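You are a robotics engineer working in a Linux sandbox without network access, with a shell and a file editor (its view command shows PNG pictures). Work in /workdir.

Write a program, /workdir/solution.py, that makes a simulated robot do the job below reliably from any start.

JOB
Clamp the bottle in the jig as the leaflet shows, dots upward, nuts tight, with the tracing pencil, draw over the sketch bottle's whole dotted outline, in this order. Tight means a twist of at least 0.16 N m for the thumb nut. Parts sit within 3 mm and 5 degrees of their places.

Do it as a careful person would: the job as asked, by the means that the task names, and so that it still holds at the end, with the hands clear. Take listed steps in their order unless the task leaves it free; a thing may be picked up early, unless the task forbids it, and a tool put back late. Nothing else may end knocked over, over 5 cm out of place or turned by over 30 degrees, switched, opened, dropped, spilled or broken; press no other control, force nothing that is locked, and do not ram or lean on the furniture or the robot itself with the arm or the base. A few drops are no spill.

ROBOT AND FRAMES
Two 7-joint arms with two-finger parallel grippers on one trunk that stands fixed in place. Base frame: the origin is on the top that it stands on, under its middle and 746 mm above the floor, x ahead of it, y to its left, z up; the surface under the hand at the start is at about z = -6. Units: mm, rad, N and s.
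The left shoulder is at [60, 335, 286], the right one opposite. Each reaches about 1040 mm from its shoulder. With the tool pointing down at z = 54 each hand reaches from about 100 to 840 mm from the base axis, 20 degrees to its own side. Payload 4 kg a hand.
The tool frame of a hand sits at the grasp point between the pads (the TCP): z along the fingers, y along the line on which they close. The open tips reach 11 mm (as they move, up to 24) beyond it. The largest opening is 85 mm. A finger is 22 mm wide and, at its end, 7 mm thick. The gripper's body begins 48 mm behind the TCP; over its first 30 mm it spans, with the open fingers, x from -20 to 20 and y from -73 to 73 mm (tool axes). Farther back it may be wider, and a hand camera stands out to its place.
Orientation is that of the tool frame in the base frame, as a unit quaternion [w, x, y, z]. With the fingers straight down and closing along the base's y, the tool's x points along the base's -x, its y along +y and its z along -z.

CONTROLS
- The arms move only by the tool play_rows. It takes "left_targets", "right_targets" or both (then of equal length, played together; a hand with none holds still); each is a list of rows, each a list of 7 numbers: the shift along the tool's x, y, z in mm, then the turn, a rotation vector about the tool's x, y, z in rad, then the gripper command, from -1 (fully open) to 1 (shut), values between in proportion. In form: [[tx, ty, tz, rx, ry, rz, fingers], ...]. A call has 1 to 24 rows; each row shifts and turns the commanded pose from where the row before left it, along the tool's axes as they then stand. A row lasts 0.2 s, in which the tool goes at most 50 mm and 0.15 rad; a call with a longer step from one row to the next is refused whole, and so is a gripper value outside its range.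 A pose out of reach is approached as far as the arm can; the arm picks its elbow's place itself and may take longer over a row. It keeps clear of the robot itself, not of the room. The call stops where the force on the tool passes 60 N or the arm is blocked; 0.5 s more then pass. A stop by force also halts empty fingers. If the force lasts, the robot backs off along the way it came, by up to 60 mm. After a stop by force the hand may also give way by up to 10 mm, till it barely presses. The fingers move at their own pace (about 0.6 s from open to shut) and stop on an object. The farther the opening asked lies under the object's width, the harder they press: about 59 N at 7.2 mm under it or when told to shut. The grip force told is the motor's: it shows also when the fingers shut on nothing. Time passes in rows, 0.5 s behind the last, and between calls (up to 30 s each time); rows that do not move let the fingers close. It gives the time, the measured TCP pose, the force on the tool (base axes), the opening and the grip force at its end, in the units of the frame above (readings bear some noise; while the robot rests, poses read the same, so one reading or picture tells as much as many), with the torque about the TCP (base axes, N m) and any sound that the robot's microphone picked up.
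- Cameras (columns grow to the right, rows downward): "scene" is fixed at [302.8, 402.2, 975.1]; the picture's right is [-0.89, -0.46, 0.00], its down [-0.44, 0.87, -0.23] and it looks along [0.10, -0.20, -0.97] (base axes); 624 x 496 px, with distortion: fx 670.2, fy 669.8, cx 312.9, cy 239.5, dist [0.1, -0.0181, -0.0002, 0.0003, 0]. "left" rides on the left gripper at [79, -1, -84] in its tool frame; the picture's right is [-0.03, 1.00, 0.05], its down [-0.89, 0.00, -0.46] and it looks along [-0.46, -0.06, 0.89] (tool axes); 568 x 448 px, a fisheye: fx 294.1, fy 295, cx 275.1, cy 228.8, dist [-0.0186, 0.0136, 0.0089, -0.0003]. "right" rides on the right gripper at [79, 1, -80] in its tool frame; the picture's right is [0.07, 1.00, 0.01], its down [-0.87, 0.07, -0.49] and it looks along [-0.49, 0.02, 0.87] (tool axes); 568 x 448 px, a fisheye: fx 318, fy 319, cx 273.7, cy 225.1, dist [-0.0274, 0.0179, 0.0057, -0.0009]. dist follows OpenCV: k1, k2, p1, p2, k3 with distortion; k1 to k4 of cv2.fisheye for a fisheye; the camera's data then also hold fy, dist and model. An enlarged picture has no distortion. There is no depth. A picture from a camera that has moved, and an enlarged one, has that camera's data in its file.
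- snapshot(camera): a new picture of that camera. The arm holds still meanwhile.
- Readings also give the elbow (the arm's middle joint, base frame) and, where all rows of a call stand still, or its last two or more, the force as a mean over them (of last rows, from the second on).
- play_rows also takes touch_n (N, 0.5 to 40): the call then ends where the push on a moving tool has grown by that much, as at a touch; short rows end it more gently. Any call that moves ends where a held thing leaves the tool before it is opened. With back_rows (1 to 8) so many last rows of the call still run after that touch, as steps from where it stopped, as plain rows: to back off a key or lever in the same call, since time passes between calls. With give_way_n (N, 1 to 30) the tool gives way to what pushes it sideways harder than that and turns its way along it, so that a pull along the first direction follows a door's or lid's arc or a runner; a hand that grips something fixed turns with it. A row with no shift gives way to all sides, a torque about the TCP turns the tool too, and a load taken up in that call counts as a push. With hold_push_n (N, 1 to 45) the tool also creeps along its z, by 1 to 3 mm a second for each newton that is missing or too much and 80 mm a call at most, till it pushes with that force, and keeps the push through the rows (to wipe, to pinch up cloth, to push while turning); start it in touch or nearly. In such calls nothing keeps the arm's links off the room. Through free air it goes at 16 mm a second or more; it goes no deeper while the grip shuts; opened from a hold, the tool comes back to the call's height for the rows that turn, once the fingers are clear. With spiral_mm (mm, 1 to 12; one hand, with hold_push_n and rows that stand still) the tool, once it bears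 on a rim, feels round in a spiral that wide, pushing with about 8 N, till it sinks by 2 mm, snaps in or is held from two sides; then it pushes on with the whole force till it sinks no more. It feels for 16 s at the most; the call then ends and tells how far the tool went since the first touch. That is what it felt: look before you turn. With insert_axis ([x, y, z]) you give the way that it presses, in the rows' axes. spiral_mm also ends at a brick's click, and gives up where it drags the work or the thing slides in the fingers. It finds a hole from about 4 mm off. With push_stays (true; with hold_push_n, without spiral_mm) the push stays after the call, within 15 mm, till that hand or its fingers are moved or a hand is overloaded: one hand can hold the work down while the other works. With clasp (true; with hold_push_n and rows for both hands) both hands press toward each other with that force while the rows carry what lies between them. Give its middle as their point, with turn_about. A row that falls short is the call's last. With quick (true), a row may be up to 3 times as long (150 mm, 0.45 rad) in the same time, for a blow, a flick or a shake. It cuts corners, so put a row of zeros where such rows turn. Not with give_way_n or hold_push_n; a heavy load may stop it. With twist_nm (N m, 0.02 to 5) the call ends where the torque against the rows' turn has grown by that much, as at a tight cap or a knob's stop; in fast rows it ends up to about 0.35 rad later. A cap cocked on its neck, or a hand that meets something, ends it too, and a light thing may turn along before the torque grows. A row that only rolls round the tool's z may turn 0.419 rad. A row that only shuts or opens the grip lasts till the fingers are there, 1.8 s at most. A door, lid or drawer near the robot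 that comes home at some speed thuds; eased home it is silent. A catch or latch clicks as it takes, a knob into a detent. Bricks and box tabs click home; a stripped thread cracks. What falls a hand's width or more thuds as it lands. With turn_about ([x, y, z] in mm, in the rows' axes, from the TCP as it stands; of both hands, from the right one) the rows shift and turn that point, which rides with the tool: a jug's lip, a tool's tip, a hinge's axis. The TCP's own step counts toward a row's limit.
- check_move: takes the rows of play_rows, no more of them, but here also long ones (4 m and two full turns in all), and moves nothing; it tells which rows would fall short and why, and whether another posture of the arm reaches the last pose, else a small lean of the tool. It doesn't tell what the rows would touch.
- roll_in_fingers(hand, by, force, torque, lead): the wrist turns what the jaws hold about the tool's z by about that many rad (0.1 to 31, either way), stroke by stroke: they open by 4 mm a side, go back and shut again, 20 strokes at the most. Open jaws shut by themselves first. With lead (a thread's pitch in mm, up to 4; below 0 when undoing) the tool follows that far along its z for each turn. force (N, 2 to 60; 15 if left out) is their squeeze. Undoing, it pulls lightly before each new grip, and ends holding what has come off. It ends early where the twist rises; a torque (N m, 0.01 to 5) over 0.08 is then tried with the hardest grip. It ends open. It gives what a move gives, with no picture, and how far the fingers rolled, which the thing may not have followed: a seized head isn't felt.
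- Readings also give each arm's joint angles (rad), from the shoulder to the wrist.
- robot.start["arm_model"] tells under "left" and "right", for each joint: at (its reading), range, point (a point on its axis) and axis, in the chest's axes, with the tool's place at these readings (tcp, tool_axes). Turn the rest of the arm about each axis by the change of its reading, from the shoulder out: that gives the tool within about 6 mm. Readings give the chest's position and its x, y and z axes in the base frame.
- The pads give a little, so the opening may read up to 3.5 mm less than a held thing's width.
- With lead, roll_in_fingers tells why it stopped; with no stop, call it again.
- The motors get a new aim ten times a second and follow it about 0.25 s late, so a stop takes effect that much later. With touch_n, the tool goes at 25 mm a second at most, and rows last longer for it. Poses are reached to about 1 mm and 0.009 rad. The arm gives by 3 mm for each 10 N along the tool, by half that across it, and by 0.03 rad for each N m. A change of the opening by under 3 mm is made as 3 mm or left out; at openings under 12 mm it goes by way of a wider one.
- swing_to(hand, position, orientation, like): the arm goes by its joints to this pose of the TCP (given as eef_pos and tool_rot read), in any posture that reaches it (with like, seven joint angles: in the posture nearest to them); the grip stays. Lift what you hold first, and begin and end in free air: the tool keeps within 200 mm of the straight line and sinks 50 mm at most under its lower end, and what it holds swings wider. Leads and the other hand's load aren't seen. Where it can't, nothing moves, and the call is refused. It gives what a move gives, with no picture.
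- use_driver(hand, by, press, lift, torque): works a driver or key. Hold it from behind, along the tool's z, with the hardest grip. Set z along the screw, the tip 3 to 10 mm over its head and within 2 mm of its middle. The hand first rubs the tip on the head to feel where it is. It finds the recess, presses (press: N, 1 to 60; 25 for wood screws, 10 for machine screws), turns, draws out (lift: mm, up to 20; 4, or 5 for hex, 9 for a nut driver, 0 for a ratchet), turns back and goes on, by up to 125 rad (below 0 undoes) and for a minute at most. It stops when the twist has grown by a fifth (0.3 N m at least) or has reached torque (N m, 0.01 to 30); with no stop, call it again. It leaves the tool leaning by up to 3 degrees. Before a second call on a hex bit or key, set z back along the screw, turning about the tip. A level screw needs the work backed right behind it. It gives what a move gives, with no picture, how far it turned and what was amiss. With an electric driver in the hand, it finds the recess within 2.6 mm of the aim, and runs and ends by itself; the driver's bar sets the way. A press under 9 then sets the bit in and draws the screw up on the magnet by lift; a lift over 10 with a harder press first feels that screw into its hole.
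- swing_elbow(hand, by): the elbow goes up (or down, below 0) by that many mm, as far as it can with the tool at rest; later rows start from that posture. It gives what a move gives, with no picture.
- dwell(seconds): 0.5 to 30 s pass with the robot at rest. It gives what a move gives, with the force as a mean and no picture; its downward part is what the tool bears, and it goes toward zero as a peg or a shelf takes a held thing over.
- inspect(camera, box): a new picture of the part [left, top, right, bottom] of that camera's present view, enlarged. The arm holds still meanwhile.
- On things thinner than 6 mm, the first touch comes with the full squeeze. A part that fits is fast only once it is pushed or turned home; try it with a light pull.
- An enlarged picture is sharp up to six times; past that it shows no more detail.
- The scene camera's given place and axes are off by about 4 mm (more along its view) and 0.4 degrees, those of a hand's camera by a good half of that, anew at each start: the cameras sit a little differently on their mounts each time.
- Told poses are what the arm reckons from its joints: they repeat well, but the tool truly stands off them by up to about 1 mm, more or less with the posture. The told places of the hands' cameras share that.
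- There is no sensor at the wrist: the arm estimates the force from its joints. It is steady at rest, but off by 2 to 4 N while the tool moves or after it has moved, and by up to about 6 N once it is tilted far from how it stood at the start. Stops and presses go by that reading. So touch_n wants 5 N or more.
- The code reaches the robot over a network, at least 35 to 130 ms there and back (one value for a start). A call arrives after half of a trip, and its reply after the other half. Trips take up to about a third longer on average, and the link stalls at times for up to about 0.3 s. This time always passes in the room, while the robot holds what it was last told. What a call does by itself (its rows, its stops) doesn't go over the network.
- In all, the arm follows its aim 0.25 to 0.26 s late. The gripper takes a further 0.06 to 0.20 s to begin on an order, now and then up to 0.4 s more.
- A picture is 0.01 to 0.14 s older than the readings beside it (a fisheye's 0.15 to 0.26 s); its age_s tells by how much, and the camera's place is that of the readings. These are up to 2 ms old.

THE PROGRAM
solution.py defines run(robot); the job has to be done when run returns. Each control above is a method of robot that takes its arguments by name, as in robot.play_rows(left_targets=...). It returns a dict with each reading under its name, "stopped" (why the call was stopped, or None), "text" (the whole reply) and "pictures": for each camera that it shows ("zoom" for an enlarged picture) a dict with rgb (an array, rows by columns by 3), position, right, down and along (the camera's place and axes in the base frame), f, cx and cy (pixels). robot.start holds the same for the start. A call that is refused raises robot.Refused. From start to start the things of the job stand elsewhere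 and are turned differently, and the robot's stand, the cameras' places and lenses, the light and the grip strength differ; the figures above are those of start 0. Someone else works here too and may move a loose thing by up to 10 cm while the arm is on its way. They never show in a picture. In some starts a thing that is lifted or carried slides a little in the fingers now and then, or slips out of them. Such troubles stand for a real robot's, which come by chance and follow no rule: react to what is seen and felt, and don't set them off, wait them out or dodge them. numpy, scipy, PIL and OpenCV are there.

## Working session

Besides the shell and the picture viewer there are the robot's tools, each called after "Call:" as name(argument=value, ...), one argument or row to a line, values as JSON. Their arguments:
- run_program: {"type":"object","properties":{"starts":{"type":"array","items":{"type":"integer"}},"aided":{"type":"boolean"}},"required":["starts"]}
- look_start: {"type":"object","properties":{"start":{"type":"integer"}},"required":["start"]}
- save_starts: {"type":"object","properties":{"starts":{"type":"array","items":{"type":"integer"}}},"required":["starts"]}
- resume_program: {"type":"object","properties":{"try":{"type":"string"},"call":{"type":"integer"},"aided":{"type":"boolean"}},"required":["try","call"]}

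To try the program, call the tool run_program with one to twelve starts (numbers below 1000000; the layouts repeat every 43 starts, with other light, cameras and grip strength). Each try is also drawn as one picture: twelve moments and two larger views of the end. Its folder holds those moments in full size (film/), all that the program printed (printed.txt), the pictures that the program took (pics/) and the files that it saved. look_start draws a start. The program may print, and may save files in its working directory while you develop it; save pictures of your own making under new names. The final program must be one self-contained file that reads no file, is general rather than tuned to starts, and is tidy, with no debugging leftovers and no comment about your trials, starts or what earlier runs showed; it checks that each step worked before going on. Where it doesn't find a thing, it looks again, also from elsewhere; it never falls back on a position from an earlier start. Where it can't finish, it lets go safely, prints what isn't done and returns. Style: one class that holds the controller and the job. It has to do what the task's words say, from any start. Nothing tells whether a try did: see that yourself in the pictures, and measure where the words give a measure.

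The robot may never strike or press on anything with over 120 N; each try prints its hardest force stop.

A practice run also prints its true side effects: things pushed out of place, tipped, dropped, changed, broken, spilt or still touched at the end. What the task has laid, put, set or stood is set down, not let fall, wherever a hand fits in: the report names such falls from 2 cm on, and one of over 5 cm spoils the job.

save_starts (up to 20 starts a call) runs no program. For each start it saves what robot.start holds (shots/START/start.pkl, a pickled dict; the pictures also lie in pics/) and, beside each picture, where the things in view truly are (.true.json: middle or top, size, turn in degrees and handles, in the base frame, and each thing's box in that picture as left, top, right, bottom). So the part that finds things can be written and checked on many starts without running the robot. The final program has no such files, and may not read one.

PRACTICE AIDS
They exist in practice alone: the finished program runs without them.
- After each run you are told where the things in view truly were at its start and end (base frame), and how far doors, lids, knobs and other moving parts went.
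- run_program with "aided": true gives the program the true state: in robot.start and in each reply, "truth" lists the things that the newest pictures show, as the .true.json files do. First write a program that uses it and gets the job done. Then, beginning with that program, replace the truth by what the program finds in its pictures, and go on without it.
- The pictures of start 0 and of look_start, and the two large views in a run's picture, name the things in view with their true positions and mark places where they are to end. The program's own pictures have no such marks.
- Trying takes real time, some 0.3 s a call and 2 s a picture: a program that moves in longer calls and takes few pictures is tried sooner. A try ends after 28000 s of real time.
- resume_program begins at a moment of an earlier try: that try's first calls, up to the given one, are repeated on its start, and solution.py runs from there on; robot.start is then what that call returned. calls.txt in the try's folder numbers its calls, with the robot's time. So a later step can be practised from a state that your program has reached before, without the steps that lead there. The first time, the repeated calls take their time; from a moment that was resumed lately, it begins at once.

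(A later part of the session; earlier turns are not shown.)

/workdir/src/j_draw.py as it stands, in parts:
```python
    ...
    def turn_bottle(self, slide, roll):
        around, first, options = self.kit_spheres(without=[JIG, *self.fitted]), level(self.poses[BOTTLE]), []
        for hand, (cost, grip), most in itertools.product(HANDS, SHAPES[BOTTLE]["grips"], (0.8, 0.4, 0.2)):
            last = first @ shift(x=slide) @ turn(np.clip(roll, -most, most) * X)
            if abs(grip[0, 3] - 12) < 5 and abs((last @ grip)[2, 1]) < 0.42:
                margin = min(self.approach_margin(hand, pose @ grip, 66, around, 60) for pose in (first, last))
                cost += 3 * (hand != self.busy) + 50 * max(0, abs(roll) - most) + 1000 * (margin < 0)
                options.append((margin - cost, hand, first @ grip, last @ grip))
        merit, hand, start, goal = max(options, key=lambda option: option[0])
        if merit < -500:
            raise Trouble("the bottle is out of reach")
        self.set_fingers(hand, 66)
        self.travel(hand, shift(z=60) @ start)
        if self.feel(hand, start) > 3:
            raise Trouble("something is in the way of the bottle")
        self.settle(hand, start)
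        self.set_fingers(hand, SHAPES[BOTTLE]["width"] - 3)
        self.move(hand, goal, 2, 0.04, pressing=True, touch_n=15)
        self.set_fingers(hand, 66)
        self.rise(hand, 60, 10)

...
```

```bash
cd /workdir && cat src/h_look.py src/h_search.py; cat dev/kin.py
```

```text
    # ------------------------------------------------------------ close looks

    def bodies(self, without):
        """The solids and poses of the things that may screen another one."""
        poses = dict(self.poses, **{name: self.tool(hand) @ pose for hand, (name, pose) in self.held.items()})
        return [(SHAPES[name]["solids"], pose) for name, pose in poses.items() if name not in (without, REST)]

    def riders(self, name):
        """The things that move along with one."""
        held_by = HOLDERS.get(name)
        together = held_by in self.poses and name in self.poses and gap(self.poses[held_by], self.poses[name])[0] < 20
        return self.fitted if name == JIG else [held_by] if together else []

    def move_record(self, name, pose):
        """Notes a thing's new pose, and that of what has moved along."""
        change = pose @ inverse(self.poses.get(name, pose))
        for part in self.riders(name):
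            if name == JIG or abs(pose[2, 3] - self.poses[name][2, 3]) < 8:
                self.poses[part] = change @ self.poses[part]
        if name in HOLDERS:
            self.poses.setdefault(HOLDERS[name], pose @ shift(z=-PENCIL_IN_BLOCK * (name == PENCIL)))
        if name == JIG:
            self.table = pose[2, 3]
        self.poses[name] = pose

    def sight(self, hand, name, details=(), tilt=0.0):
        """Fits a thing close to where it is thought to be; tells whether it is there."""
        shape, others = SHAPES[name], self.bodies(name)
        view = self.enlarge(hand, carried(self.poses[name], shape["skin"]), 14)
        pose, support = fit_near(name, self.poses[name], view, others, 11, tilt) if view else (self.poses[name], 0)
        self.note("sight", name, round(support, 2), (inverse(self.poses[name]) @ pose)[:3, 3], np.degrees(rotation_vector(inverse(self.poses[name]) @ pose)))
        if support < 0.45:
            return False
        closer = self.enlarge(hand, carried(pose, details)) if len(details) else None
        if closer:
            pose, _ = refine_pose(shape, pose, [closer], pose @ shift(*np.mean(details, 0)), [0.5, 0.5, 0, 0, 0, 0.002],
                                  others, reaches=(1.0, 0.8))
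        self.move_record(name, pose)
        return True

    def watch(self, hand, name, details=()):
        """Looks at a thing till it is seen at rest; tells whether it is still about where it was thought to be."""
        first, last = self.poses[name], None
        for _ in range(6):
            self.rest(0.7)
            if not self.sight(hand, name, details if last is not None else ()):
                self.search(name)
                return False
            if last is not None and gap(last, self.poses[name])[0] < 1.0:
                break
            last = self.poses[name]
        return gap(first, self.poses[name])[0] < 14

    def look_down_on(self, point, distance=215.0, aside=15.0):
        """Brings a hand's camera over a point, which then lies by aside mm toward the fingers; gives that hand."""
        kit, options = self.kit_spheres(), []
        for hand, yaw, lean, share in itertools.product(HANDS, np.arange(12) * np.pi / 6, (0, 0.3), (1, 0.85)):
            tool = pointing_down(0, 0, 0, yaw) @ turn(lean * Y)
            wanted = shift(*(point + share * distance * Z - carried(tool, self.mounts[hand][:3, 3] - aside * X))) @ tool
            tool = within_reach(self.arms[hand], wanted)
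            margin = self.margin(hand, tool, self.opening(hand), kit)
            cost = 4 * (hand != self.busy) + 2 * gap(tool, self.aims[hand])[1] + 10 * lean - 30 * share + 0.3 * gap(tool, wanted)[0]
            options.append((margin - 200 * (margin < 0) - cost - self.doubt(hand, tool), hand, tool))
        _, hand, tool = max(options, key=lambda option: option[:2])
        self.travel(hand, tool)
        self.rest()
        return hand

    def measure_jig(self):
        """Measures the jig from above; gives the hand that looks at it."""
        for _ in range(3):
            hand = self.look_down_on(carried(self.poses[JIG], (-10, 0, BOTTLE_IN_JIG)), 250, 45)
            if self.watch(hand, JIG):
                return hand
        raise Trouble("the jig base isn't at rest")

    def nut_height(self, hand, name):
        """How far above the clamp bar a nut sits on its stud, or None if it isn't seen there."""
        shape, others = SHAPES[name], self.bodies(name)
        pose = self.poses[JIG] @ shift(STUD_X, HOLE_OFFSET * NUT_SIDES[name], NUT_IN_JIG + 4)
        view = self.enlarge(hand, carried(pose, shape["skin"]), 14)
        if view:
            pose = search_pose(shape, pose, [view], pose, [0, 0, 9, 0, 0, 0], others)
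            pose, support = refine_pose(shape, pose, [view], pose, [0.05, 0.05, 3, 0, 0, 0], others)
            self.note("nut", support, (inverse(self.poses[JIG]) @ pose)[:3, 3])
            if support > 0.4:
                self.poses[name] = pose
                return (pose - self.poses[JIG])[2, 3] - NUT_IN_JIG
        return None

    def check_hold(self, hand):
        if hand in self.held and self.opening(hand) < SHAPES[self.held[hand][0]]["width"] * 0.35:
            name, in_hand = self.held.pop(hand)
            self.lost[name] = self.tool(hand) @ in_hand
            raise Trouble(f"the {name} slipped out of the fingers")

    def fit_in_hand(self, hand, least=0.45):
        """Finds how the held thing sits in the fingers."""
        self.check_hold(hand)
        name, expected = self.held[hand]
        shape = SHAPES[name]
        view = self.enlarge(hand, carried(self.tool(hand) @ expected, shape["skin"]), 10)
        tool, fits = view["tool"], []
        small = name in (*NUTS, PENCIL)
        for spans in ([1.5, 0, 0 if small else 1.5, 0, 0.02, 0], [10, 0, 10, 0, 0.2, 0]):
            pose = search_pose(shape, tool @ expected, [view], tool, spans)
            fits.append(refine_pose(shape, pose, [view], tool, [2, 1, 0.05 if small else 2, 0.01, 0.03, 0.01]))
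        pose, support = fits[fits[1][1] > fits[0][1] + 0.08]
        self.note("in hand", name, [round(f[1], 2) for f in fits], (inverse(tool) @ pose)[:3, 3] - expected[:3, 3], np.degrees(rotation_vector(inverse(tool) @ pose @ inverse(expected))))
        if support < least:
            raise Trouble(f"the {name} doesn't sit in the fingers as it should")
        if support > 0.45:
            self.held[hand] = name, inverse(tool) @ pose

    # ------------------------------------------------------------ finding things

    def find_leaflet(self):
        """Finds the leaflet, which also tells where the walls are. Till then the hands only draw in and turn."""
        views = []
        for least in (0.55, 0.5, 0.4):
            views += [self.snapshot(camera) for camera in ("scene", *HANDS)]
            score, pose = spot_leaflet(views, self.table)
            self.note("leaflet", score, pose[:3, 3], np.degrees(yaw_of(pose)))
            if score > least:
                self.poses[LEAFLET] = pose @ shift(y=-6)
                return
            for hand in HANDS:
                drawn_in = at_radius(self.arms[hand], at_height(self.aims[hand], 370), 300)
                self.move(hand, at_height(self.aims[hand], 370), touch_n=15)
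                self.move(hand, drawn_in @ turn(-0.4 * self.arms[hand]["roll_sense"] * self.joints(hand)[6] * Z), touch_n=15)
            self.rest()
        raise Trouble("the leaflet isn't found")

    def is_vacant(self, name, pose):
        """Whether a thing can be at a pose: before the leaflet, in nothing else, and off the table only by something."""
        points = carried(pose, core(name))
        depth = max([depth_in(SHAPES[part], carried(inverse(place), points)).max() for part, place in self.poses.items()
                     if part not in (name, LEAFLET, HOLDERS.get(name), *self.riders(name))], default=-np.inf)
        aloft = carried(pose, SHAPES[name]["skin"])[:, 2].min() > self.table + 17
        return depth < 1 and (depth > -25 or not aloft) and carried(inverse(self.poses[LEAFLET]), points)[:, 1].mean() < 0

    def recognise(self, hand, name, poses, count):
        """Of the first vacant poses, the one that enlarged views bear out best, with its support."""
        shape, others, views, best = SHAPES[name], self.bodies(name), [], (-np.inf, None, 0.0)
        for pose in itertools.islice(filter(partial(self.is_vacant, name), poses), count):
            skin = carried(pose, shape["skin"])
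            view = next((view for view in views if in_picture(view, project(view, skin)).all()), None)
            if view is None and len(views) < 4:
                view = self.enlarge(hand, skin, 20)
                views += [view] if view else []
            if view:
                pose, support = fit_near(name, pose, view, others, 5)
                edges = len(edge_profiles(shape, pose, [view], pose, 1, others)[0])
                self.note("  try", name, round(support, 2), edges, pose[:3, 3], pose[2, :3], view["file"])
                best = max(best, ((support - 0.5) * np.sqrt(edges), pose, support), key=lambda option: option[0])
        return best[1:]

    def identify(self, view, name, middle, upsets):
        """Looks for a thing round a middle in a hand's view; tells whether it was found."""
        view, poses, best = dict(view, screens=self.bodies(name)), [], (None, 0.0)
        for upset in range(upsets + 1):
            poses = poses[:2] + list(itertools.islice(spot(name, upset, view, middle, (260, 180, 90)[upset]), 60))
            if upset >= min(upsets, 1):
                best = max(best, self.recognise(view["camera"], name, poses, (3, 12, 40)[upset]), key=lambda fit: fit[1])
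            if best[1] > 0.72:
                break
        self.note("identify", name, round(best[1], 2))
        if best[1] > 0.58:
            self.move_record(name, best[0])
            self.lost.pop(name, None)
        return best[1] > 0.58

    def search(self, *names):
        """Looks for things from one place after another, each time where they are likeliest to be."""
        area = grid(np.arange(-640, 660, 40), np.arange(-640, 0, 40), [0])
        chance = 0.05 + (np.abs(area[:, :2] - [15, -290]) < [450, 220]).all(1)
        area, missing = carried(at_height(self.poses[LEAFLET], self.table), area), list(names)
        last = self.lost.get(names[0], self.poses.get(names[0]))
        if last is not None:
            chance += 3000 * np.exp(-norm(area[:, :2] - last[:2, 3]) / 45)
        for look in range(16):
            if look == 6:
                chance += self.hints(missing[0], area) * chance.sum()
            middle = area[(np.exp(-(cdist(area, area) / 190) ** 2) @ chance).argmax()]
            chance *= 1 - 0.5 * (norm(area - middle) < 130)
            try:
                view = self.snapshot(self.look_down_on(middle, 380, 90))
            except Trouble:
                continue
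            finally:
                self.spoilt.append((self.busy, self.last_goal))
            self.note("look", self.busy, middle, view["file"])
            self.calibrate(self.busy)
            missing = [name for name in missing if not self.identify(view, name, middle, 2 if name in self.lost else int(look > 7))]
            if not missing:
                return
            clear = np.mean([in_sight(view, area[None] + offset)[0][0] for offset in grid((-40, 40), (-40, 40), [0])], 0)
            chance *= 1 - 0.92 * clear ** 2 * (np.abs(area - middle).max(1) < 230)
        raise Trouble(f"the {missing[0]} isn't found")

    def hints(self, name, area):
        """Which points of the area lie by something that the scene camera might take for a thing."""
        view = self.snapshot("scene")
        poses = [pose for upset in (0, 1) for pose in
                 itertools.islice(filter(partial(self.is_vacant, name), spot(name, upset, view, area.mean(0), 600)), 2)]
        return sum(norm(area - pose[:3, 3]) < 60 for pose in poses)

    def survey(self):
        """Finds the leaflet, the kit and the table's height."""
        for hand in HANDS:
            self.calibrate(hand)
        if LEAFLET not in self.poses:
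            self.find_leaflet()
        missing = [name for name in KIT if name not in self.poses]
        if missing:
            self.search(*missing)
        self.measure_jig()
        for name in KIT:
            usual = self.table + stances(name, 0)[0][0][2, 3]
            if abs(self.poses[name][2, 3] - usual) < 8:
                self.move_record(name, at_height(self.poses[name], usual))
from offplan import *
import traceback
class Kin:
    """kinematic stand-in"""
    class Refused(Exception):pass
    def __init__(s,i):s.start=pickle.load(open(f'/workdir/shots/{i}/start.pkl','rb'));s.r={k:v for k,v in s.start.items() if k!='pictures'};s.r['stopped']=None;s.t=0;s.worst=(99,None)
    def play_rows(s,left_targets=None,right_targets=None,**kw):
        h='left' if left_targets else 'right';rows=left_targets or right_targets;j=s.j;T=j.aims[h];s.t+=.5+.2*len(rows)
        for r in rows:
            assert norm(np.array(r[:3]))<50.01 and norm(np.array(r[3:6]))<.1501
            T=T@shift(*r[:3])@turn(r[3:6]);p=posture(j.arms[h],T)
            if p['spare']<0 or abs(p['roll'])>j.arms[h]['limits'][6]:j.log.append('REACH(%s %s)'%(j.step[:5]+j.step[-16:],'far' if p['spare']<0 else 'roll'))
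            c=clearance(j.arms[h],T,j.opening(h),np.vstack([j.trunk,j.other_arm(h)]))
            if c<s.worst[0]:s.worst=(round(c),j.step[:12],'trunk' if clearance(j.arms[h],T,j.opening(h),j.trunk)==c else 'arm','>'.join(f.name for f in traceback.extract_stack()[-7:-3]))
        s.r=dict(s.r);s.r[h+'_eef_pos']=T[:3,3];s.r[h+'_tool_rot']=np.roll(Rotation.from_matrix(T[:3,:3]).as_quat(),1);s.r[h+'_elbow']=p['elbow'];s.r[h+'_joint angles']=[0]*6+[p['roll']]
        o=(1-r[6])*42.5;near=[j.held[h][0]] if h in j.held else [n for n,P in j.poses.items() if 'grips' in SHAPES[n] and min(norm((P@g)[:3,3]-T[:3,3]) for _,g,_ in SHAPES[n]['grips']+turning_grips(n,P))<8]
        s.r[h+'_opening']=max([o]+[np.ptp(carried(j.held[h][1] if h in j.held else inverse(T)@j.poses[n],SHAPES[n]['skin'])[:,1]) for n in near]);return s.r
    def dwell(s,seconds):s.t+=seconds;return s.r
    def check_move(s,**k):return {'text':'ok'}
    def swing_elbow(s,hand,by):
        s.r=dict(s.r);s.r[hand+'_elbow']=posture(s.j.arms[hand],s.j.tool(hand))['elbow'];return s.r
class Blind(SketchingJob):
    def note(s,*a):
        if a[0] in('relay','shift'):s.log.append('%s %s %.0f'%a[:3])
        if a[0]=='TROUBLE':s.log.append(f'[{s.step[:5]+s.step[-16:]}: {a[1][-24:]}]');s.dump()
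        if a[0]=='screw':s.info.append('%s%.0f/%d/%s'%(a[1][0],a[2],a[3],'B' if a[4][2]>80 else 'P'))
        if a[0]=='draw':s.info.append('%s%.0f'%(a[1][0],a[2]))
    def sight(s,*a,**k):return True
    def fit_in_hand(s,h,l=0):pass
    def survey(s):pass
    def search(s,n):s.lost.pop(n)
    def nut_height(s,h,n):return 0
    def tighten(s,h,n,a):s.move(h,s.poses[JIG]@a[-1])
    def trace_outline(s,h,*a):
        for p in DRAWING_BOUNDS[:4]:s.move(h,s.tip_to(h,np.subtract(p,[0,0,60.5])))
    def align_bottle(s):
        s.poses[BOTTLE]=s.poses[JIG]@shift(z=60.5);s.look_down_on(carried(s.poses[BOTTLE],(25,0,26)));s.turn_bottle(1,.09)
    def holding_down(s,h,H):s.last=h,s.poses[JIG]@H[0];return super().holding_down(h,H)
    def dump(s):
        if sum(l[0]=='[' for l in s.log)==1:pickle.dump({k:v for k,v in vars(s).items() if k!='robot'},open(s.file,'wb'))
    def travel(s,h,g):s.last=h,g;super().travel(h,g)
def one(a):
    i,seed=a;t=time.time();R=Kin(i);j=R.j=Blind(R);j.reading=R.r;j.log=[];j.info=[];set_truth(j,lay.truth(i));rng=np.random.default_rng(seed*100+i)
    if LEAFLET not in j.poses:j.poses[LEAFLET]=LEAF17
    if seed:
        for n in rng.permutation([JIG,JIG,BELLY_CHOCK,NECK_CHOCK,BAR,*NUTS,BOTTLE,PENCIL])[:3]:
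            grp={BOTTLE:[BOTTLE,REST],PENCIL:[PENCIL,PENCIL_BLOCK]}.get(n,[n])
            if any(g not in j.poses for g in grp):continue
            for _ in range(30):
                D=shift(*unit(rng.normal(size=2))*rng.uniform(30,100));S=j.kit_spheres(grp);S=S[S[:,2]<150]
                P=np.vstack([carried(D@j.poses[g],SHAPES[g]['skin']) for g in grp])
                if (cKDTree(P[:,:2]).query(S[:,:2])[0]-S[:,3]).min()>15 and norm(j.poses[JIG][:2,3]-(D@j.poses[n])[:2,3])>110*(n!=JIG):
                    for g in grp:j.poses[g]=D@j.poses[g]
                    break
    j.file=f'/tmp/fail{i}_{seed}.pkl'
    for n in KIT:
        if n not in j.poses:j.poses[n]=flat_pose(*j.free_spots(n)[-1],j.table,0)@stances(n,0)[0][0];j.move_record(n,j.poses[n])
    if seed>=100:
        n=KIT[1+(i+seed)%6];S=[s for s,_ in stances(n,1)[::2]];F=j.free_spots(n);k=rng.integers(len(S));j.log.append(f'upset {n} {k}')
        j.poses[n]=flat_pose(*F[rng.integers(len(F))],j.table,rng.uniform(0,7))@S[k]
    for j.step,step in j.steps():
        if j.attempt(step):j.log.append('FAIL');break
    log=[l+'*%d'%j.log.count(l)*(j.log.count(l)>1) for l in dict.fromkeys(j.log)]
    return f'{i}/{seed} sim {R.t:.0f} cpu {time.time()-t:.0f} {" ".join(j.info)} worst {R.worst if R.worst[0]<-8 else R.worst[0]} '+' '.join(log[:4]+log[4:][-1:]),bool(log) or R.worst[0]<3
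LEAF17=pickle.load(open('/workdir/dev/leaf17.pkl','rb'))
if __name__=='__main__':
    from multiprocessing import Pool
    seed=int(sys.argv[1]);ids=list(map(int,sys.argv[2:]))
    with Pool(2) as p:
        for s,bad in p.imap(one,[(i,seed) for i in ids or range(43)]):
            if 1:print(s,flush=True)
```

```bash
cd /workdir/dev && export OMP_NUM_THREADS=1 && sed -i 's/for hand, (cost, grip), most in/for hand, (cost, grip, _), most in/' ../src/j_draw.py && cat build.sh offplan.py exp_head.py x_job.py ed.py notes.sh spy.py && ./build.sh dev/x_job.py; timeout 560 python3 kin.py 0 4 13 12 17 31 36 20 29 37 6 41 15
```

```text
#!/bin/sh
# build.sh [experiment.py]: library + experiment, or the plain program
cd /workdir
if [ -n "$1" ]; then cat $(ls src/*.py | grep -v z_run) dev/exp_head.py "$1" > solution.py; else cat src/*.py > solution.py; fi
python3 -m py_compile solution.py && rm -rf __pycache__
import sys,pickle,time;sys.path.insert(0,'/workdir/dev')
from vz import *
G=lib();globals().update(G)
np.set_printoptions(precision=2,suppress=True,linewidth=200)
import lay
exec(open('/workdir/dev/exp_head.py').read().split('import lay')[1])
class Fake:
    def __init__(s,i):s.start=pickle.load(open(f'/workdir/shots/{i}/start.pkl','rb'))
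def job(i):
    j=SketchingJob(Fake(i));j.reading=dict(j.reading);set_truth(j,lay.truth(i));return j
def put(j,h,T):
    j.aims[h]=T;p=posture(j.arms[h],T);j.reading[h+'_eef_pos']=T[:3,3];j.reading[h+'_tool_rot']=np.roll(Rotation.from_matrix(T[:3,:3]).as_quat(),1)
    j.reading[h+'_elbow']=p['elbow'];j.reading[h+'_joint angles']=[0]*6+[p['roll']]
if __name__=='__main__':
  for i in map(int,sys.argv[1:]) if sys.argv[1:] else range(43):
    t=time.time();j=job(i);out=[]
    for h in HANDS:
        H=j.choose_home(h);out.append('stay' if H is j.aims[h] else '%4.1f'%yaw_of(H));put(j,h,H)
    for n in(BELLY_CHOCK,NECK_CHOCK,BOTTLE,BAR,*NUTS,PENCIL):
        if n not in j.poses:out.append('   ???  ');continue
        p=j.plan(n,j.poses[n],*j.seats(n))
        if 'hand' not in p:out.append('  NONE  ');j.poses[n]=j.seats(n)[0][0]
        else:
            out.append('%s%3.0f/%.1f'%(p['hand'][0].upper() if p['gape']>10 else p['hand'][0],p['merit'],np.arccos(min(1,-p['grip'][2,2]))));j.poses[n]=p['place'];j.busy=p['hand']
        j.fitted.append(n)
    print('%2d'%i,*out,'%.0fs'%(time.time()-t))


import sys, pickle
sys.path.insert(0, '/workdir/dev')
from spy import Spy
np.set_printoptions(precision=2, suppress=True, linewidth=200)
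import lay
def layout_of(start):
    tr=start['truth']
    def key(t):return (t['name'],round(t['centre'][0]),round(t['centre'][1]))
    def score(i):
        T=lay.truth(i);return sum(any(t['name']==u['name'] and abs(np.subtract(t['centre'][:2],u['centre'][:2])).max()<3 for u in T) for t in tr)
    return max(range(43),key=score)
def true_pose(t):
    x,y,z=t['centre'];a=np.radians(t['yaw']);n=t['name'];f=t['foot_top_z'][0]
    if n=='sketch bottle':return flat_pose(x,y,z,a-np.pi/2)
    if n in('belly chock','neck chock','clamp bar'):return flat_pose(x,y,f,a+np.pi/2)
    return flat_pose(x,y,f,a)
def set_truth(j,T):
    nuts=list(NUTS)
    for t in T:
        n=t['name'];P=true_pose(t)
        if n=='thumb nut':
            if nuts:j.poses[nuts.pop(0)]=P
        elif n=='sketching leaflet':j.poses[LEAFLET]=P@shift(0,-t['size'][1]/2)
        elif n in SHAPES and n!=REST:j.poses[n]=P
    if BOTTLE in j.poses:j.poses[REST]=j.poses[BOTTLE]
    if PENCIL in j.poses:j.poses.setdefault(PENCIL_BLOCK,j.poses[PENCIL]@shift(z=-12))
    j.table=j.poses[JIG][2,3]
def resumed(cls,robot,run):
    st=pickle.load(open(f'/workdir/runs/{run}','rb'));j=cls.__new__(cls);now=robot.start
    robot.start=st.pop('start');x=st.pop('x');vars(j).update(st);j.robot=robot;j.rest()
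    j.aims={h:j.tool(h) for h in HANDS};return j,x
def save_state(j,name,x=None):
    j.rest();j.robot.note('saved',name);pickle.dump({k:v for k,v in vars(j).items() if k not in('robot',)}|{'start':j.robot.start,'x':x},open(name,'wb'))
class Noted(SketchingJob):
    def note(s,*a):s.robot.note(*a)
    def keep_skin(s,skin):
        s.nskin=getattr(s,'nskin',0)+1;cv2.imwrite(f'skin{s.nskin}.png',(skin[...,::-1]*200).clip(0,255).astype(np.uint8))
class Aided(Noted):
    def search(s,name):
        s.rest(2);s.robot.snapshot(camera='scene');T=list(s.robot.truth);s.robot.snapshot(camera=s.busy);T+=s.robot.truth
        c=[true_pose(t) for t in T if t['name'] in name];s.note('search',name,len(c))
        s.move_record(name,min(c,key=lambda P:norm(P[:3,3]-s.poses[name][:3,3])))
def run(robot):
    robot=Spy(robot);j=Aided(robot);N=robot.note
    set_truth(j,lay.truth(layout_of(robot.start)))
    for h in HANDS:j.calibrate(h)
    for n in(BELLY_CHOCK,NECK_CHOCK,BOTTLE,BAR,*NUTS):j.mount(n)
    save_state(j,'nuts.pkl')
    for n in NUTS:j.screw(n)
    save_state(j,'tight.pkl')
    j.draw()
    j.put_pencil_back()
    j.study_bottle()
def edit(p,*pairs):
    p='/workdir/'+p;s=open(p).read()
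    for a,b in pairs:
        assert a in s,(p,a);s=s.replace(a,b,1)
    open(p,'w').write(s)
def between(p,a,b,new):
    p='/workdir/'+p;s=open(p).read();i=s.index(a);k=s.index(b,i+1) if b else len(s);open(p,'w').write(s[:i]+new+s[k:])
#!/bin/sh
# notes.sh RUN [exclude-regex] [width]
python3 /workdir/dev/show.py $1 -n | sed 's/  */ /g; s/ # / /; s/\[ /[/g' | grep -v "${2:-zzzz}" | cut -c1-${3:-200}
import json,time,os,glob,numpy as np
class Spy:
    """dev-only proxy: logs every call, its reply and the picture file it made"""
    def __init__(s,robot):
        s._r=robot;s.start=robot.start;s.Refused=robot.Refused;s._f=open('spy.jsonl','w');s._n=0;s._t=time.time();s.truth=robot.start.get('truth')
        s._log('start',{},robot.start)
    def _log(s,name,kw,r):
        d={k:v for k,v in r.items() if k not in('pictures',)}
        if 'left_eef_pos' in d:d.pop('text',None)
        if r.get('truth'):s.truth=r['truth']
        if r.get('pictures'):
            fs=sorted(glob.glob('pics/*.png'),key=lambda f:int(f[5:].split('_')[0]))
            if fs:
                d['file']=fs[-1]
                for p in r['pictures'].values():p['file']=fs[-1]
        s._f.write(json.dumps({'n':s._n,'real':round(time.time()-s._t,1),'call':name,'kw':kw,'r':d},default=lambda o:o.tolist() if hasattr(o,'tolist') else str(o))+'\n');s._f.flush()
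    def note(s,*a):
        s._f.write(json.dumps({'n':s._n,'note':' '.join(str(x) for x in a)})+'\n');s._f.flush()
    def __getattr__(s,name):
        f=getattr(s._r,name)
        def g(**kw):
            s._n+=1
            try:r=f(**kw)
            except s._r.Refused as e:
                s._log(name,kw,{'refused':str(e)});raise
            s._log(name,kw,r);return r
        return g
4/0 sim 188 cpu 34  worst 31 relay first thumb nut -inf*8 [fitti first thumb nut: no room]*8 FAIL
13/0 sim 475 cpu 15 l28/9/B l27/9/B r12 worst 4 relay clamp bar 3 relay clamp bar 30 [fitting the clamp bar: r way for the right hand]
12/0 sim 424 cpu 10 r-14/3/B r24/9/B r9 worst -6 
17/0 sim 475 cpu 38 l22/9/B r18/9/B r9 worst 4 relay clamp bar 16 relay clamp bar 30 [fittisecond thumb nut: ar way for the left hand] [putti the pencil back: r way for the right hand]
31/0 sim 305 cpu 16 r-25/5/P worst -1 [fittihe sketch bottle: ar way for the left hand] [fitting the clamp bar: r way for the right hand]*3 [tightsecond thumb nut: urn the second thumb nut]*8 FAIL
36/0 sim 422 cpu 16 l28/9/B r-5/5/P l11 worst 0 
20/0 sim 632 cpu 32 l26/9/B l18/9/B r28/9/B r28/9/B l15 l3 r5 worst -6 [fitti the belly chock: ar way for the left hand] [tight first thumb nut: e jig can't be held down]*2 [tracicing the outline: e jig can't be held down]*2
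29/0 sim 444 cpu 22 r18/9/B r21/9/B l23/9/B l-4 worst -7 REACH(fittig the neck chock roll) [tightsecond thumb nut: e jig can't be held down] [tracicing the outline: r way for the right hand]
37/0 sim 418 cpu 19 l26/9/B r27/9/B r25/9/B r16 worst (-14, 'tightening t', 'arm', 'screw>__exit__>holding_down>move') [tight first thumb nut: e jig can't be held down]
6/0 sim 453 cpu 27 r26/9/B r22/9/B l11 worst -7 REACH(fittihe sketch bottle roll)*11
41/0 sim 521 cpu 33 l23/9/B l23/9/B l-2 r3 worst 7 [tracicing the outline: e jig can't be held down]
15/0 sim 324 cpu 9 r-17/5/P worst 0 [tightsecond thumb nut: urn the second thumb nut]*8 FAIL
```

```bash
cd /workdir && cat src/c_fit.py src/d0_spot.py
```

```text
# ---------------------------------------------------------------- fitting shapes to pictures

def hidden(points, eye, bodies):
    """Which points the bodies, as (solids, pose) pairs, screen from the eye."""
    screened = np.zeros(len(points), bool)
    for solids, pose in bodies:
        back = inverse(pose)
        local, local_eye = carried(back, points), carried(back, eye)
        for faces in solids:
            start = local @ faces[:, :3].T + faces[:, 3] + 0.15
            slope = (local_eye - local) @ faces[:, :3].T + 1e-9
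            cut = -start / slope
            screened |= np.where(slope < 0, cut, 0).max(1).clip(0) < np.where(slope > 0, cut, 1).min(1)
    return screened


def outline(shape, eye):
    """Points and tangents of a shape's edges and of its silhouette from an eye in its own frame."""
    creases = shape["creases"]
    creases = creases[((eye - creases[:, :1]) * creases[:, 2:]).sum(-1).prod(1) < 0]
    points, tangents = [shape["edges"][:, :3], creases[:, 0]], [shape["edges"][:, 3:], creases[:, 1]]
    for frame, height, radius, slope in shape["rounds"]:
        e = carried(inverse(frame), eye)
        cosine = (radius + slope * (e[2] - height)) / (np.hypot(e[0], e[1]) + 1e-9)
        ok = np.abs(cosine) < 0.98
        for side in (-1, 1):
            angle = np.arctan2(e[1], e[0]) + side * np.arccos(cosine[ok])
            out = np.outer(np.cos(angle), X) + np.outer(np.sin(angle), Y)
            points.append(carried(frame, out * radius[ok, None] + np.outer(height[ok], Z)))
            tangents.append(unit(out * slope[ok, None] + Z) @ frame[:3, :3].T)
    return np.vstack(points), np.vstack(tangents)


def edge_profiles(shape, pose, views, frame, reach, others, steps=15):
    """Contrast across the visible edges of a shape, sampled to reach mm on either side of them.

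    Gives, for each edge point, the contrasts, the spacing of the samples in mm, and how far the edge
    moves for each part of a twist in frame.
    """
    found = [(np.zeros((0, 2 * steps + 1)), np.zeros(0), np.zeros((0, 6)))]
    for view in views:
        eye = view["pose"][:3, 3]
        points, tangents = outline(shape, carried(inverse(pose), eye))
        points, tangents = carried(pose, points), tangents @ pose[:3, :3].T
        across = np.cross(tangents, unit(points - eye))
        ok = in_picture(view, project(view, points), 5) & (norm(across) > 0.2)
        ok[ok] = ~hidden(points[ok], eye, [(shape["solids"], pose), *view["screens"], *others])
        if not ok.any():
            continue
        points, tangents, across = points[ok], tangents[ok], unit(across[ok])
        pixels = project(view, points)
        along = unit(project(view, points + 0.1 * tangents) - pixels)
        per_mm = (project(view, points + 0.1 * across) - pixels) * 10
        per_mm -= along * (per_mm * along).sum(1, keepdims=True)
        scale = np.median(norm(per_mm))
        spacing = max(reach / steps, 0.3 / scale)
        blur = max(1.0, 0.8 * spacing * scale)
        line = pixels[:, None] + per_mm[:, None] * (np.arange(-steps, steps + 1) * spacing)[:, None]
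        image = tones(view, blur)
        over, beside = blur * unit(per_mm)[:, None], 1.5 * blur * along[:, None]
        ahead = [sample(image, line + over + k * beside) for k in (-1, 0, 1)]
        behind = [sample(image, line - over + k * beside) for k in (-1, 0, 1)]
        contrast = norm(sum(ahead) - sum(behind)) / 3
        askew = norm(ahead[2] + behind[2] - ahead[0] - behind[0]) / 3
        lever = np.cross(points - frame[:3, 3], across)
        found.append(((contrast - askew).clip(0), np.full(len(points), spacing),
                      np.hstack([across @ frame[:3, :3], lever @ frame[:3, :3]])))
    return [np.concatenate(part) for part in zip(*found)]


def search_pose(shape, pose, views, frame, spans, others=()):
    """The pose with the strongest edges among all twists in frame that stay within spans."""
    spans = np.asarray(spans, float)
    reach = norm(spans[:3]) + 0.5 * norm(spans[3:]) * shape["radius"]
    contrast, spacing, motion = edge_profiles(shape, pose, views, frame, reach, others, steps=24)
    if len(contrast) < 12:
        return pose
    some = slice(None, None, 1 + len(contrast) // 350)
    merit = np.pad(contrast / (contrast + 0.06), ((0, 0), (1, 1)))[some]
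    counts = (25, 25, 25, 11, 11, 11) if np.count_nonzero(spans[:3]) < 3 else (17, 17, 17, 5, 5, 5)
    ranges = [np.linspace(-s, s, n) if s else [0.0] for s, n in zip(spans, counts)]
    twists = np.stack(np.meshgrid(*ranges), -1).reshape(-1, 6)
    cells = (twists @ (motion / spacing[:, None])[some].T + 25.5).astype(int).clip(0, 50)
    return nudged(pose, frame, twists[merit[np.arange(len(merit)), cells].sum(1).argmax()])


def nearest_edges(contrast, spacing):
    """For each profile the offset in mm of its best peak near the middle, and that peak's contrast."""
    steps = contrast.shape[1] // 2
    left, middle, right = contrast[:, :-2], contrast[:, 1:-1], contrast[:, 2:]
    offsets = np.arange(1 - steps, steps)
    merit = np.where((middle >= left) & (middle > right), middle / (middle + 0.08), 0)
    best = np.arange(len(contrast)), (merit * np.exp(-2 * (offsets / steps) ** 2)).argmax(1)
    bend = np.minimum(left[best] + right[best] - 2 * middle[best], -1e-9)
    fraction = (0.5 * (left[best] - right[best]) / bend).clip(-0.5, 0.5)
    return (offsets[best[1]] + fraction) * spacing, np.where(merit[best] > 0, middle[best], 0)


def refine_pose(shape, pose, views, frame, slack, others=(), reaches=(2.0, 1.2, 1.0)):
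    """Least-squares fit to the nearest edges; slack is how much each part of a twist in frame may give.

    Gives the pose and its support: the share of the visible edges that the pictures show, taken
    along the frame's x or y, whichever is less.
    """
    stiffness = 1 / np.maximum(slack, 1e-7) ** 2
    total, support = np.zeros(6), 0.0
    for reach in reaches:
        contrast, spacing, motion = edge_profiles(shape, pose, views, frame, reach, others)
        if len(contrast) < 12:
            return pose, 0.0
        offset, strength = nearest_edges(contrast, spacing)
        noise = np.maximum(3 * spacing, shape["vague"])
        twist = np.zeros(6)
        for width in (3, 2, 1, 1):
            miss = (offset - motion @ twist) / (width * noise)
            weight = strength ** 2 / (strength ** 2 + 0.04 ** 2) / (1 + miss ** 2) ** 2 / (2 * noise) ** 2
            normal = (motion.T * weight) @ motion + np.diag(stiffness)
            twist = np.linalg.solve(normal, motion.T @ (weight * offset) - stiffness * total)
        pose, total = nudged(pose, frame, twist), total + twist
        met = (np.abs(offset - motion @ twist) < 1.7 * noise) & (strength > 0.035)
        support = min(np.average(met, weights=motion[:, axis] ** 2 + 1e-6) for axis in (0, 1))
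    return pose, float(support)


def fit_near(name, pose, view, others, span, tilt=0.0):
    """Fits a thing at rest within span mm of a pose; gives the pose and its support.

    One picture tells little about how far away a small round thing is, so that keeps its height.
    """
    shape, standing = SHAPES[name], abs(pose[2, 2]) > 0.999 and name in ROUND
    depth, spin = (0, 0) if standing else (min(2, shape["radius"] / 20), 4 / shape["radius"])
    frame, reaches = level(pose @ shift(*middle_of(shape))), (2.0, 1.2, 1.0)
    if np.abs(pose[2, :3]).max() < 0.999:
        tilt, reaches = 0.15, (5.0, 4.0, 3.0, *reaches)
    seen = search_pose(shape, pose, [view], frame, [span, span, 0, 0, 0, spin], others)
    frame = seen @ inverse(pose) @ frame
    seen = search_pose(shape, seen, [view], frame, [2, 2, 1.5 * depth, 0, 0, spin / 6], others)
    return refine_pose(shape, seen, [view], frame, [3, 3, depth + 40 * tilt, tilt, tilt, spin], others, reaches)


# ---------------------------------------------------------------- spotting things on the table
# Pictures are laid onto level planes at several heights. A pattern is a set of points, each of which
# counts one channel of the plane at its height; it is slid over a square of the table.

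def in_sight(view, points):
    """Which points lie in a view, unscreened by the robot, and their pixels."""
    pixels = project(view, points)
    return in_picture(view, pixels) & (sample(view["clear"], pixels) > 0), pixels


def clear_pixels(view, spheres):
    """The part of a picture in which neither the spheres nor the camera's own hand show."""
    eye, clear = view["pose"][:3, 3], cv2.erode((view["rgb"].max(-1) > 0).astype(np.uint8), np.ones((5, 5)))
    corners = unit(grid(*[(-1, 0, 1)] * 3))
    for sphere in spheres[unit(spheres[:, :3] - eye) @ view["pose"][:3, 2] > 0.1 + spheres[:, 3] / norm(spheres[:, :3] - eye)]:
        cv2.fillConvexPoly(clear, cv2.convexHull(project(view, sphere[:3] + sphere[3] * corners).astype(np.int32)), 0)
    return clear


def slide(patterns, channels, middle, reach, step, count):
    """The best few places of the patterns within reach of a middle, as scores and poses.

    A pattern is a pose, its points there and their channels' numbers; channels gives these for a plane's points.
    """
    size = 2 * int(reach / step) + 1
    border = int(max(np.abs(points[:, :2]).max() for _, points, _ in patterns) / step) + 2
    line = step * np.arange(-border - size // 2, border + size // 2 + 1)
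    plane = np.stack(np.meshgrid(line, line, 0, indexing="ij"), -1)[:, :, 0] + middle
    layer = lru_cache(maxsize=None)(lambda height: channels(plane + height * step * Z))
    best, winner = np.full((size, size), -np.inf, np.float32), np.zeros((size, size), int)
    for index, (_, points, numbers) in enumerate(patterns):
        cells = (points / step).round().astype(int) + [border, border, 0]
        score = np.zeros((size, size), np.float32)
        for (x, y, height), number in zip(cells.tolist(), numbers):
            score += layer(height)[number, x:x + size, y:y + size]
        score /= len(cells)
        winner[score > best] = index
        best = np.maximum(best, score)
    peaks = np.argwhere(best == ndimage.maximum_filter(best, 13))
    peaks = peaks[np.argsort(-best[tuple(peaks.T)])[:count]]
    return [(float(best[x, y]), shift(*plane[x + border, y + border]) @ patterns[winner[x, y]][0]) for x, y in peaks]


def leaflet_patterns():
    """Points on a leaflet of each size and turn: dark ones on its drawings and before its foot, and blank ones."""
    columns, gaps = np.array([-0.36, -0.123, 0.114, 0.351]), (-0.48, -0.243, -0.005, 0.233, 0.475)
    across = [u + offset for u in columns for offset in (-0.05, 0, 0.05)]
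    dark = [(u, s) for u in across for s in (0.63, 0.17 if u < 0 else 0.235, -0.035)]
    dark += [(side * u, s) for side in (-1, 1) for u in (0.54, 0.58) for s in (0.01, 0.05, 0.1)]
    blank = [(u, s) for u in gaps for s in (0.2, 0.35, 0.66, 0.78)] + [(u, s) for u in columns for s in (0.52, 0.8)]
    blank += [(u, 0.04) for u in np.linspace(-0.45, 0.45, 8)]
    points = np.array([(u, 0.32 * s, 0.632 * s) if s > 0 else (u, s, 0) for u, s in dark + blank])
    return [(turn(yaw * Z), carried(turn(yaw * Z), width * points), [0] * len(dark) + [1] * len(blank))
            for width in (400, 423, 446) for yaw in np.arange(120) * np.pi / 60]


def spot_leaflet(views, table):
    """The score and pose of what looks most like the leaflet in the views."""
    def channels(points):
        total, weight = 0, 1e-6
        for view in views:
            seen, pixels = in_sight(view, points)
            blue = sample(tones(view, 2.0), pixels)[..., 2]
            darkness = ((ndimage.maximum_filter(blue * seen, 11) - blue) / 0.4).clip(0, 1)
            total, weight = total + seen * (2 * darkness - 1), weight + seen
        return np.float32([total / weight, -total / weight])

    return slide(leaflet_patterns(), channels, (150, 0, table), 750, 8.0, 1)[0]


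def edge_channels(view, points):
    """How clear an edge a view shows at the points of a plane, in each of eight directions."""
    seen, pixels = in_sight(view, points)
    image = sample(tones(view, 0.5 * np.median(norm(np.diff(pixels[::8], axis=1)))), pixels)
    dx, dy = [cv2.Sobel(image, -1, *order, scale=0.25) for order in ((0, 1), (1, 0))]
    xx, xy, yy = [cv2.transform(a * b, np.ones((1, 3))) for a, b in ((dx, dx), (dx, dy), (dy, dy))]
    across = [np.sqrt(np.abs(s * s * xx - 2 * s * c * xy + c * c * yy)) for c, s in circle(0 * Z, 1, 16)[:8, :2].tolist()]
    contrast = (np.array(across) - np.roll(across, 4, 0)).clip(0) * cv2.erode(seen.astype(np.uint8), None)
    clarity = contrast ** 2 / (contrast ** 2 + 0.07 ** 2)
    return np.array([0.4 * part + 0.6 * cv2.dilate(part, None) - 0.7 * cv2.blur(part, (15, 15)) for part in clarity])


def edge_patterns(shape, stance, alike, eye, step):
    """The edges that a shape in a stance shows to an eye, at each turn about the upright."""
    patterns = []
    turns = int(2 * np.pi / alike * norm(carried(stance, shape["skin"])[:, :2]).max() / (2.5 * step)) + 1
    for yaw in np.arange(turns) * 2 * np.pi / alike / turns:
        pose = turn(yaw * Z) @ stance
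        points, tangents = outline(shape, carried(inverse(pose), eye))
        some = np.linspace(0, len(points) - 1, 140).astype(int)
        points, tangents = carried(pose, points[some]), tangents[some] @ pose[:3, :3].T
        rays = (eye - points) / (eye - points)[:, 2:]
        flat = tangents - rays * tangents[:, 2:]
        shown = ~hidden(points, eye, [(shape["solids"], pose)]) & (norm(flat) > 0.3)
        numbers = (np.arctan2(flat[:, 1], flat[:, 0]) * 8 / np.pi).round().astype(int) % 8
        points += rays * ((points[:, 2:] / (6 * step)).round() * 6 * step - points[:, 2:])
        patterns.append((pose, points[shown], numbers[shown]))
    return patterns


def has_tint(name, pose, view):
    """Whether a view shows a thing's colour where it would be at a pose."""
    def colour(points):
        seen, pixels = in_sight(view, points[None])
        seen &= ~hidden(points, view["pose"][:3, 3], view["screens"])
        return np.log(np.median(sample(view["rgb"], pixels)[seen | ~seen.any()], 0) + 5.0)

    around = np.vstack([circle(pose[:3, 3], SHAPES[name]["radius"] + more, 40)[:, :3] for more in (20, 70, 120)])
    own = colour(carried(pose, core(name)))
    tint, (low, high) = np.append(-np.diff(own), own.max() - colour(around).max()), np.transpose(TINTS[name])
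    return ((tint > low) & (tint < high)).all()


def spot(name, upset, view, middle, reach):
    """Poses, the likeliest first, at which a view shows something like a thing within reach of a middle."""
    shape, eye = SHAPES[name], view["pose"][:3, 3]
    step = 3.0 if shape["radius"] > 80 else 2.2 if upset == 2 and name not in NUTS else 1.5
    tiles = int(reach / (0.25 * (eye[2] - middle[2]))) + 1
    found = []
    for centre in middle + grid(*[reach * ((2 * np.arange(tiles) + 1) / tiles - 1)] * 2, [0]):
        if in_sight(view, centre + reach / tiles * grid(*[np.linspace(-1, 1, 5)] * 2, [0])[None])[0].any():
            for stance, alike in stances(name, upset):
                patterns = edge_patterns(shape, stance, alike, eye - centre, step)
                found += slide(patterns, partial(edge_channels, view), centre, reach / tiles + step, step, 4)
    found.sort(key=lambda option: -option[0])
    return (pose for score, pose in found if score > 0.3 and has_tint(name, pose, view))
```

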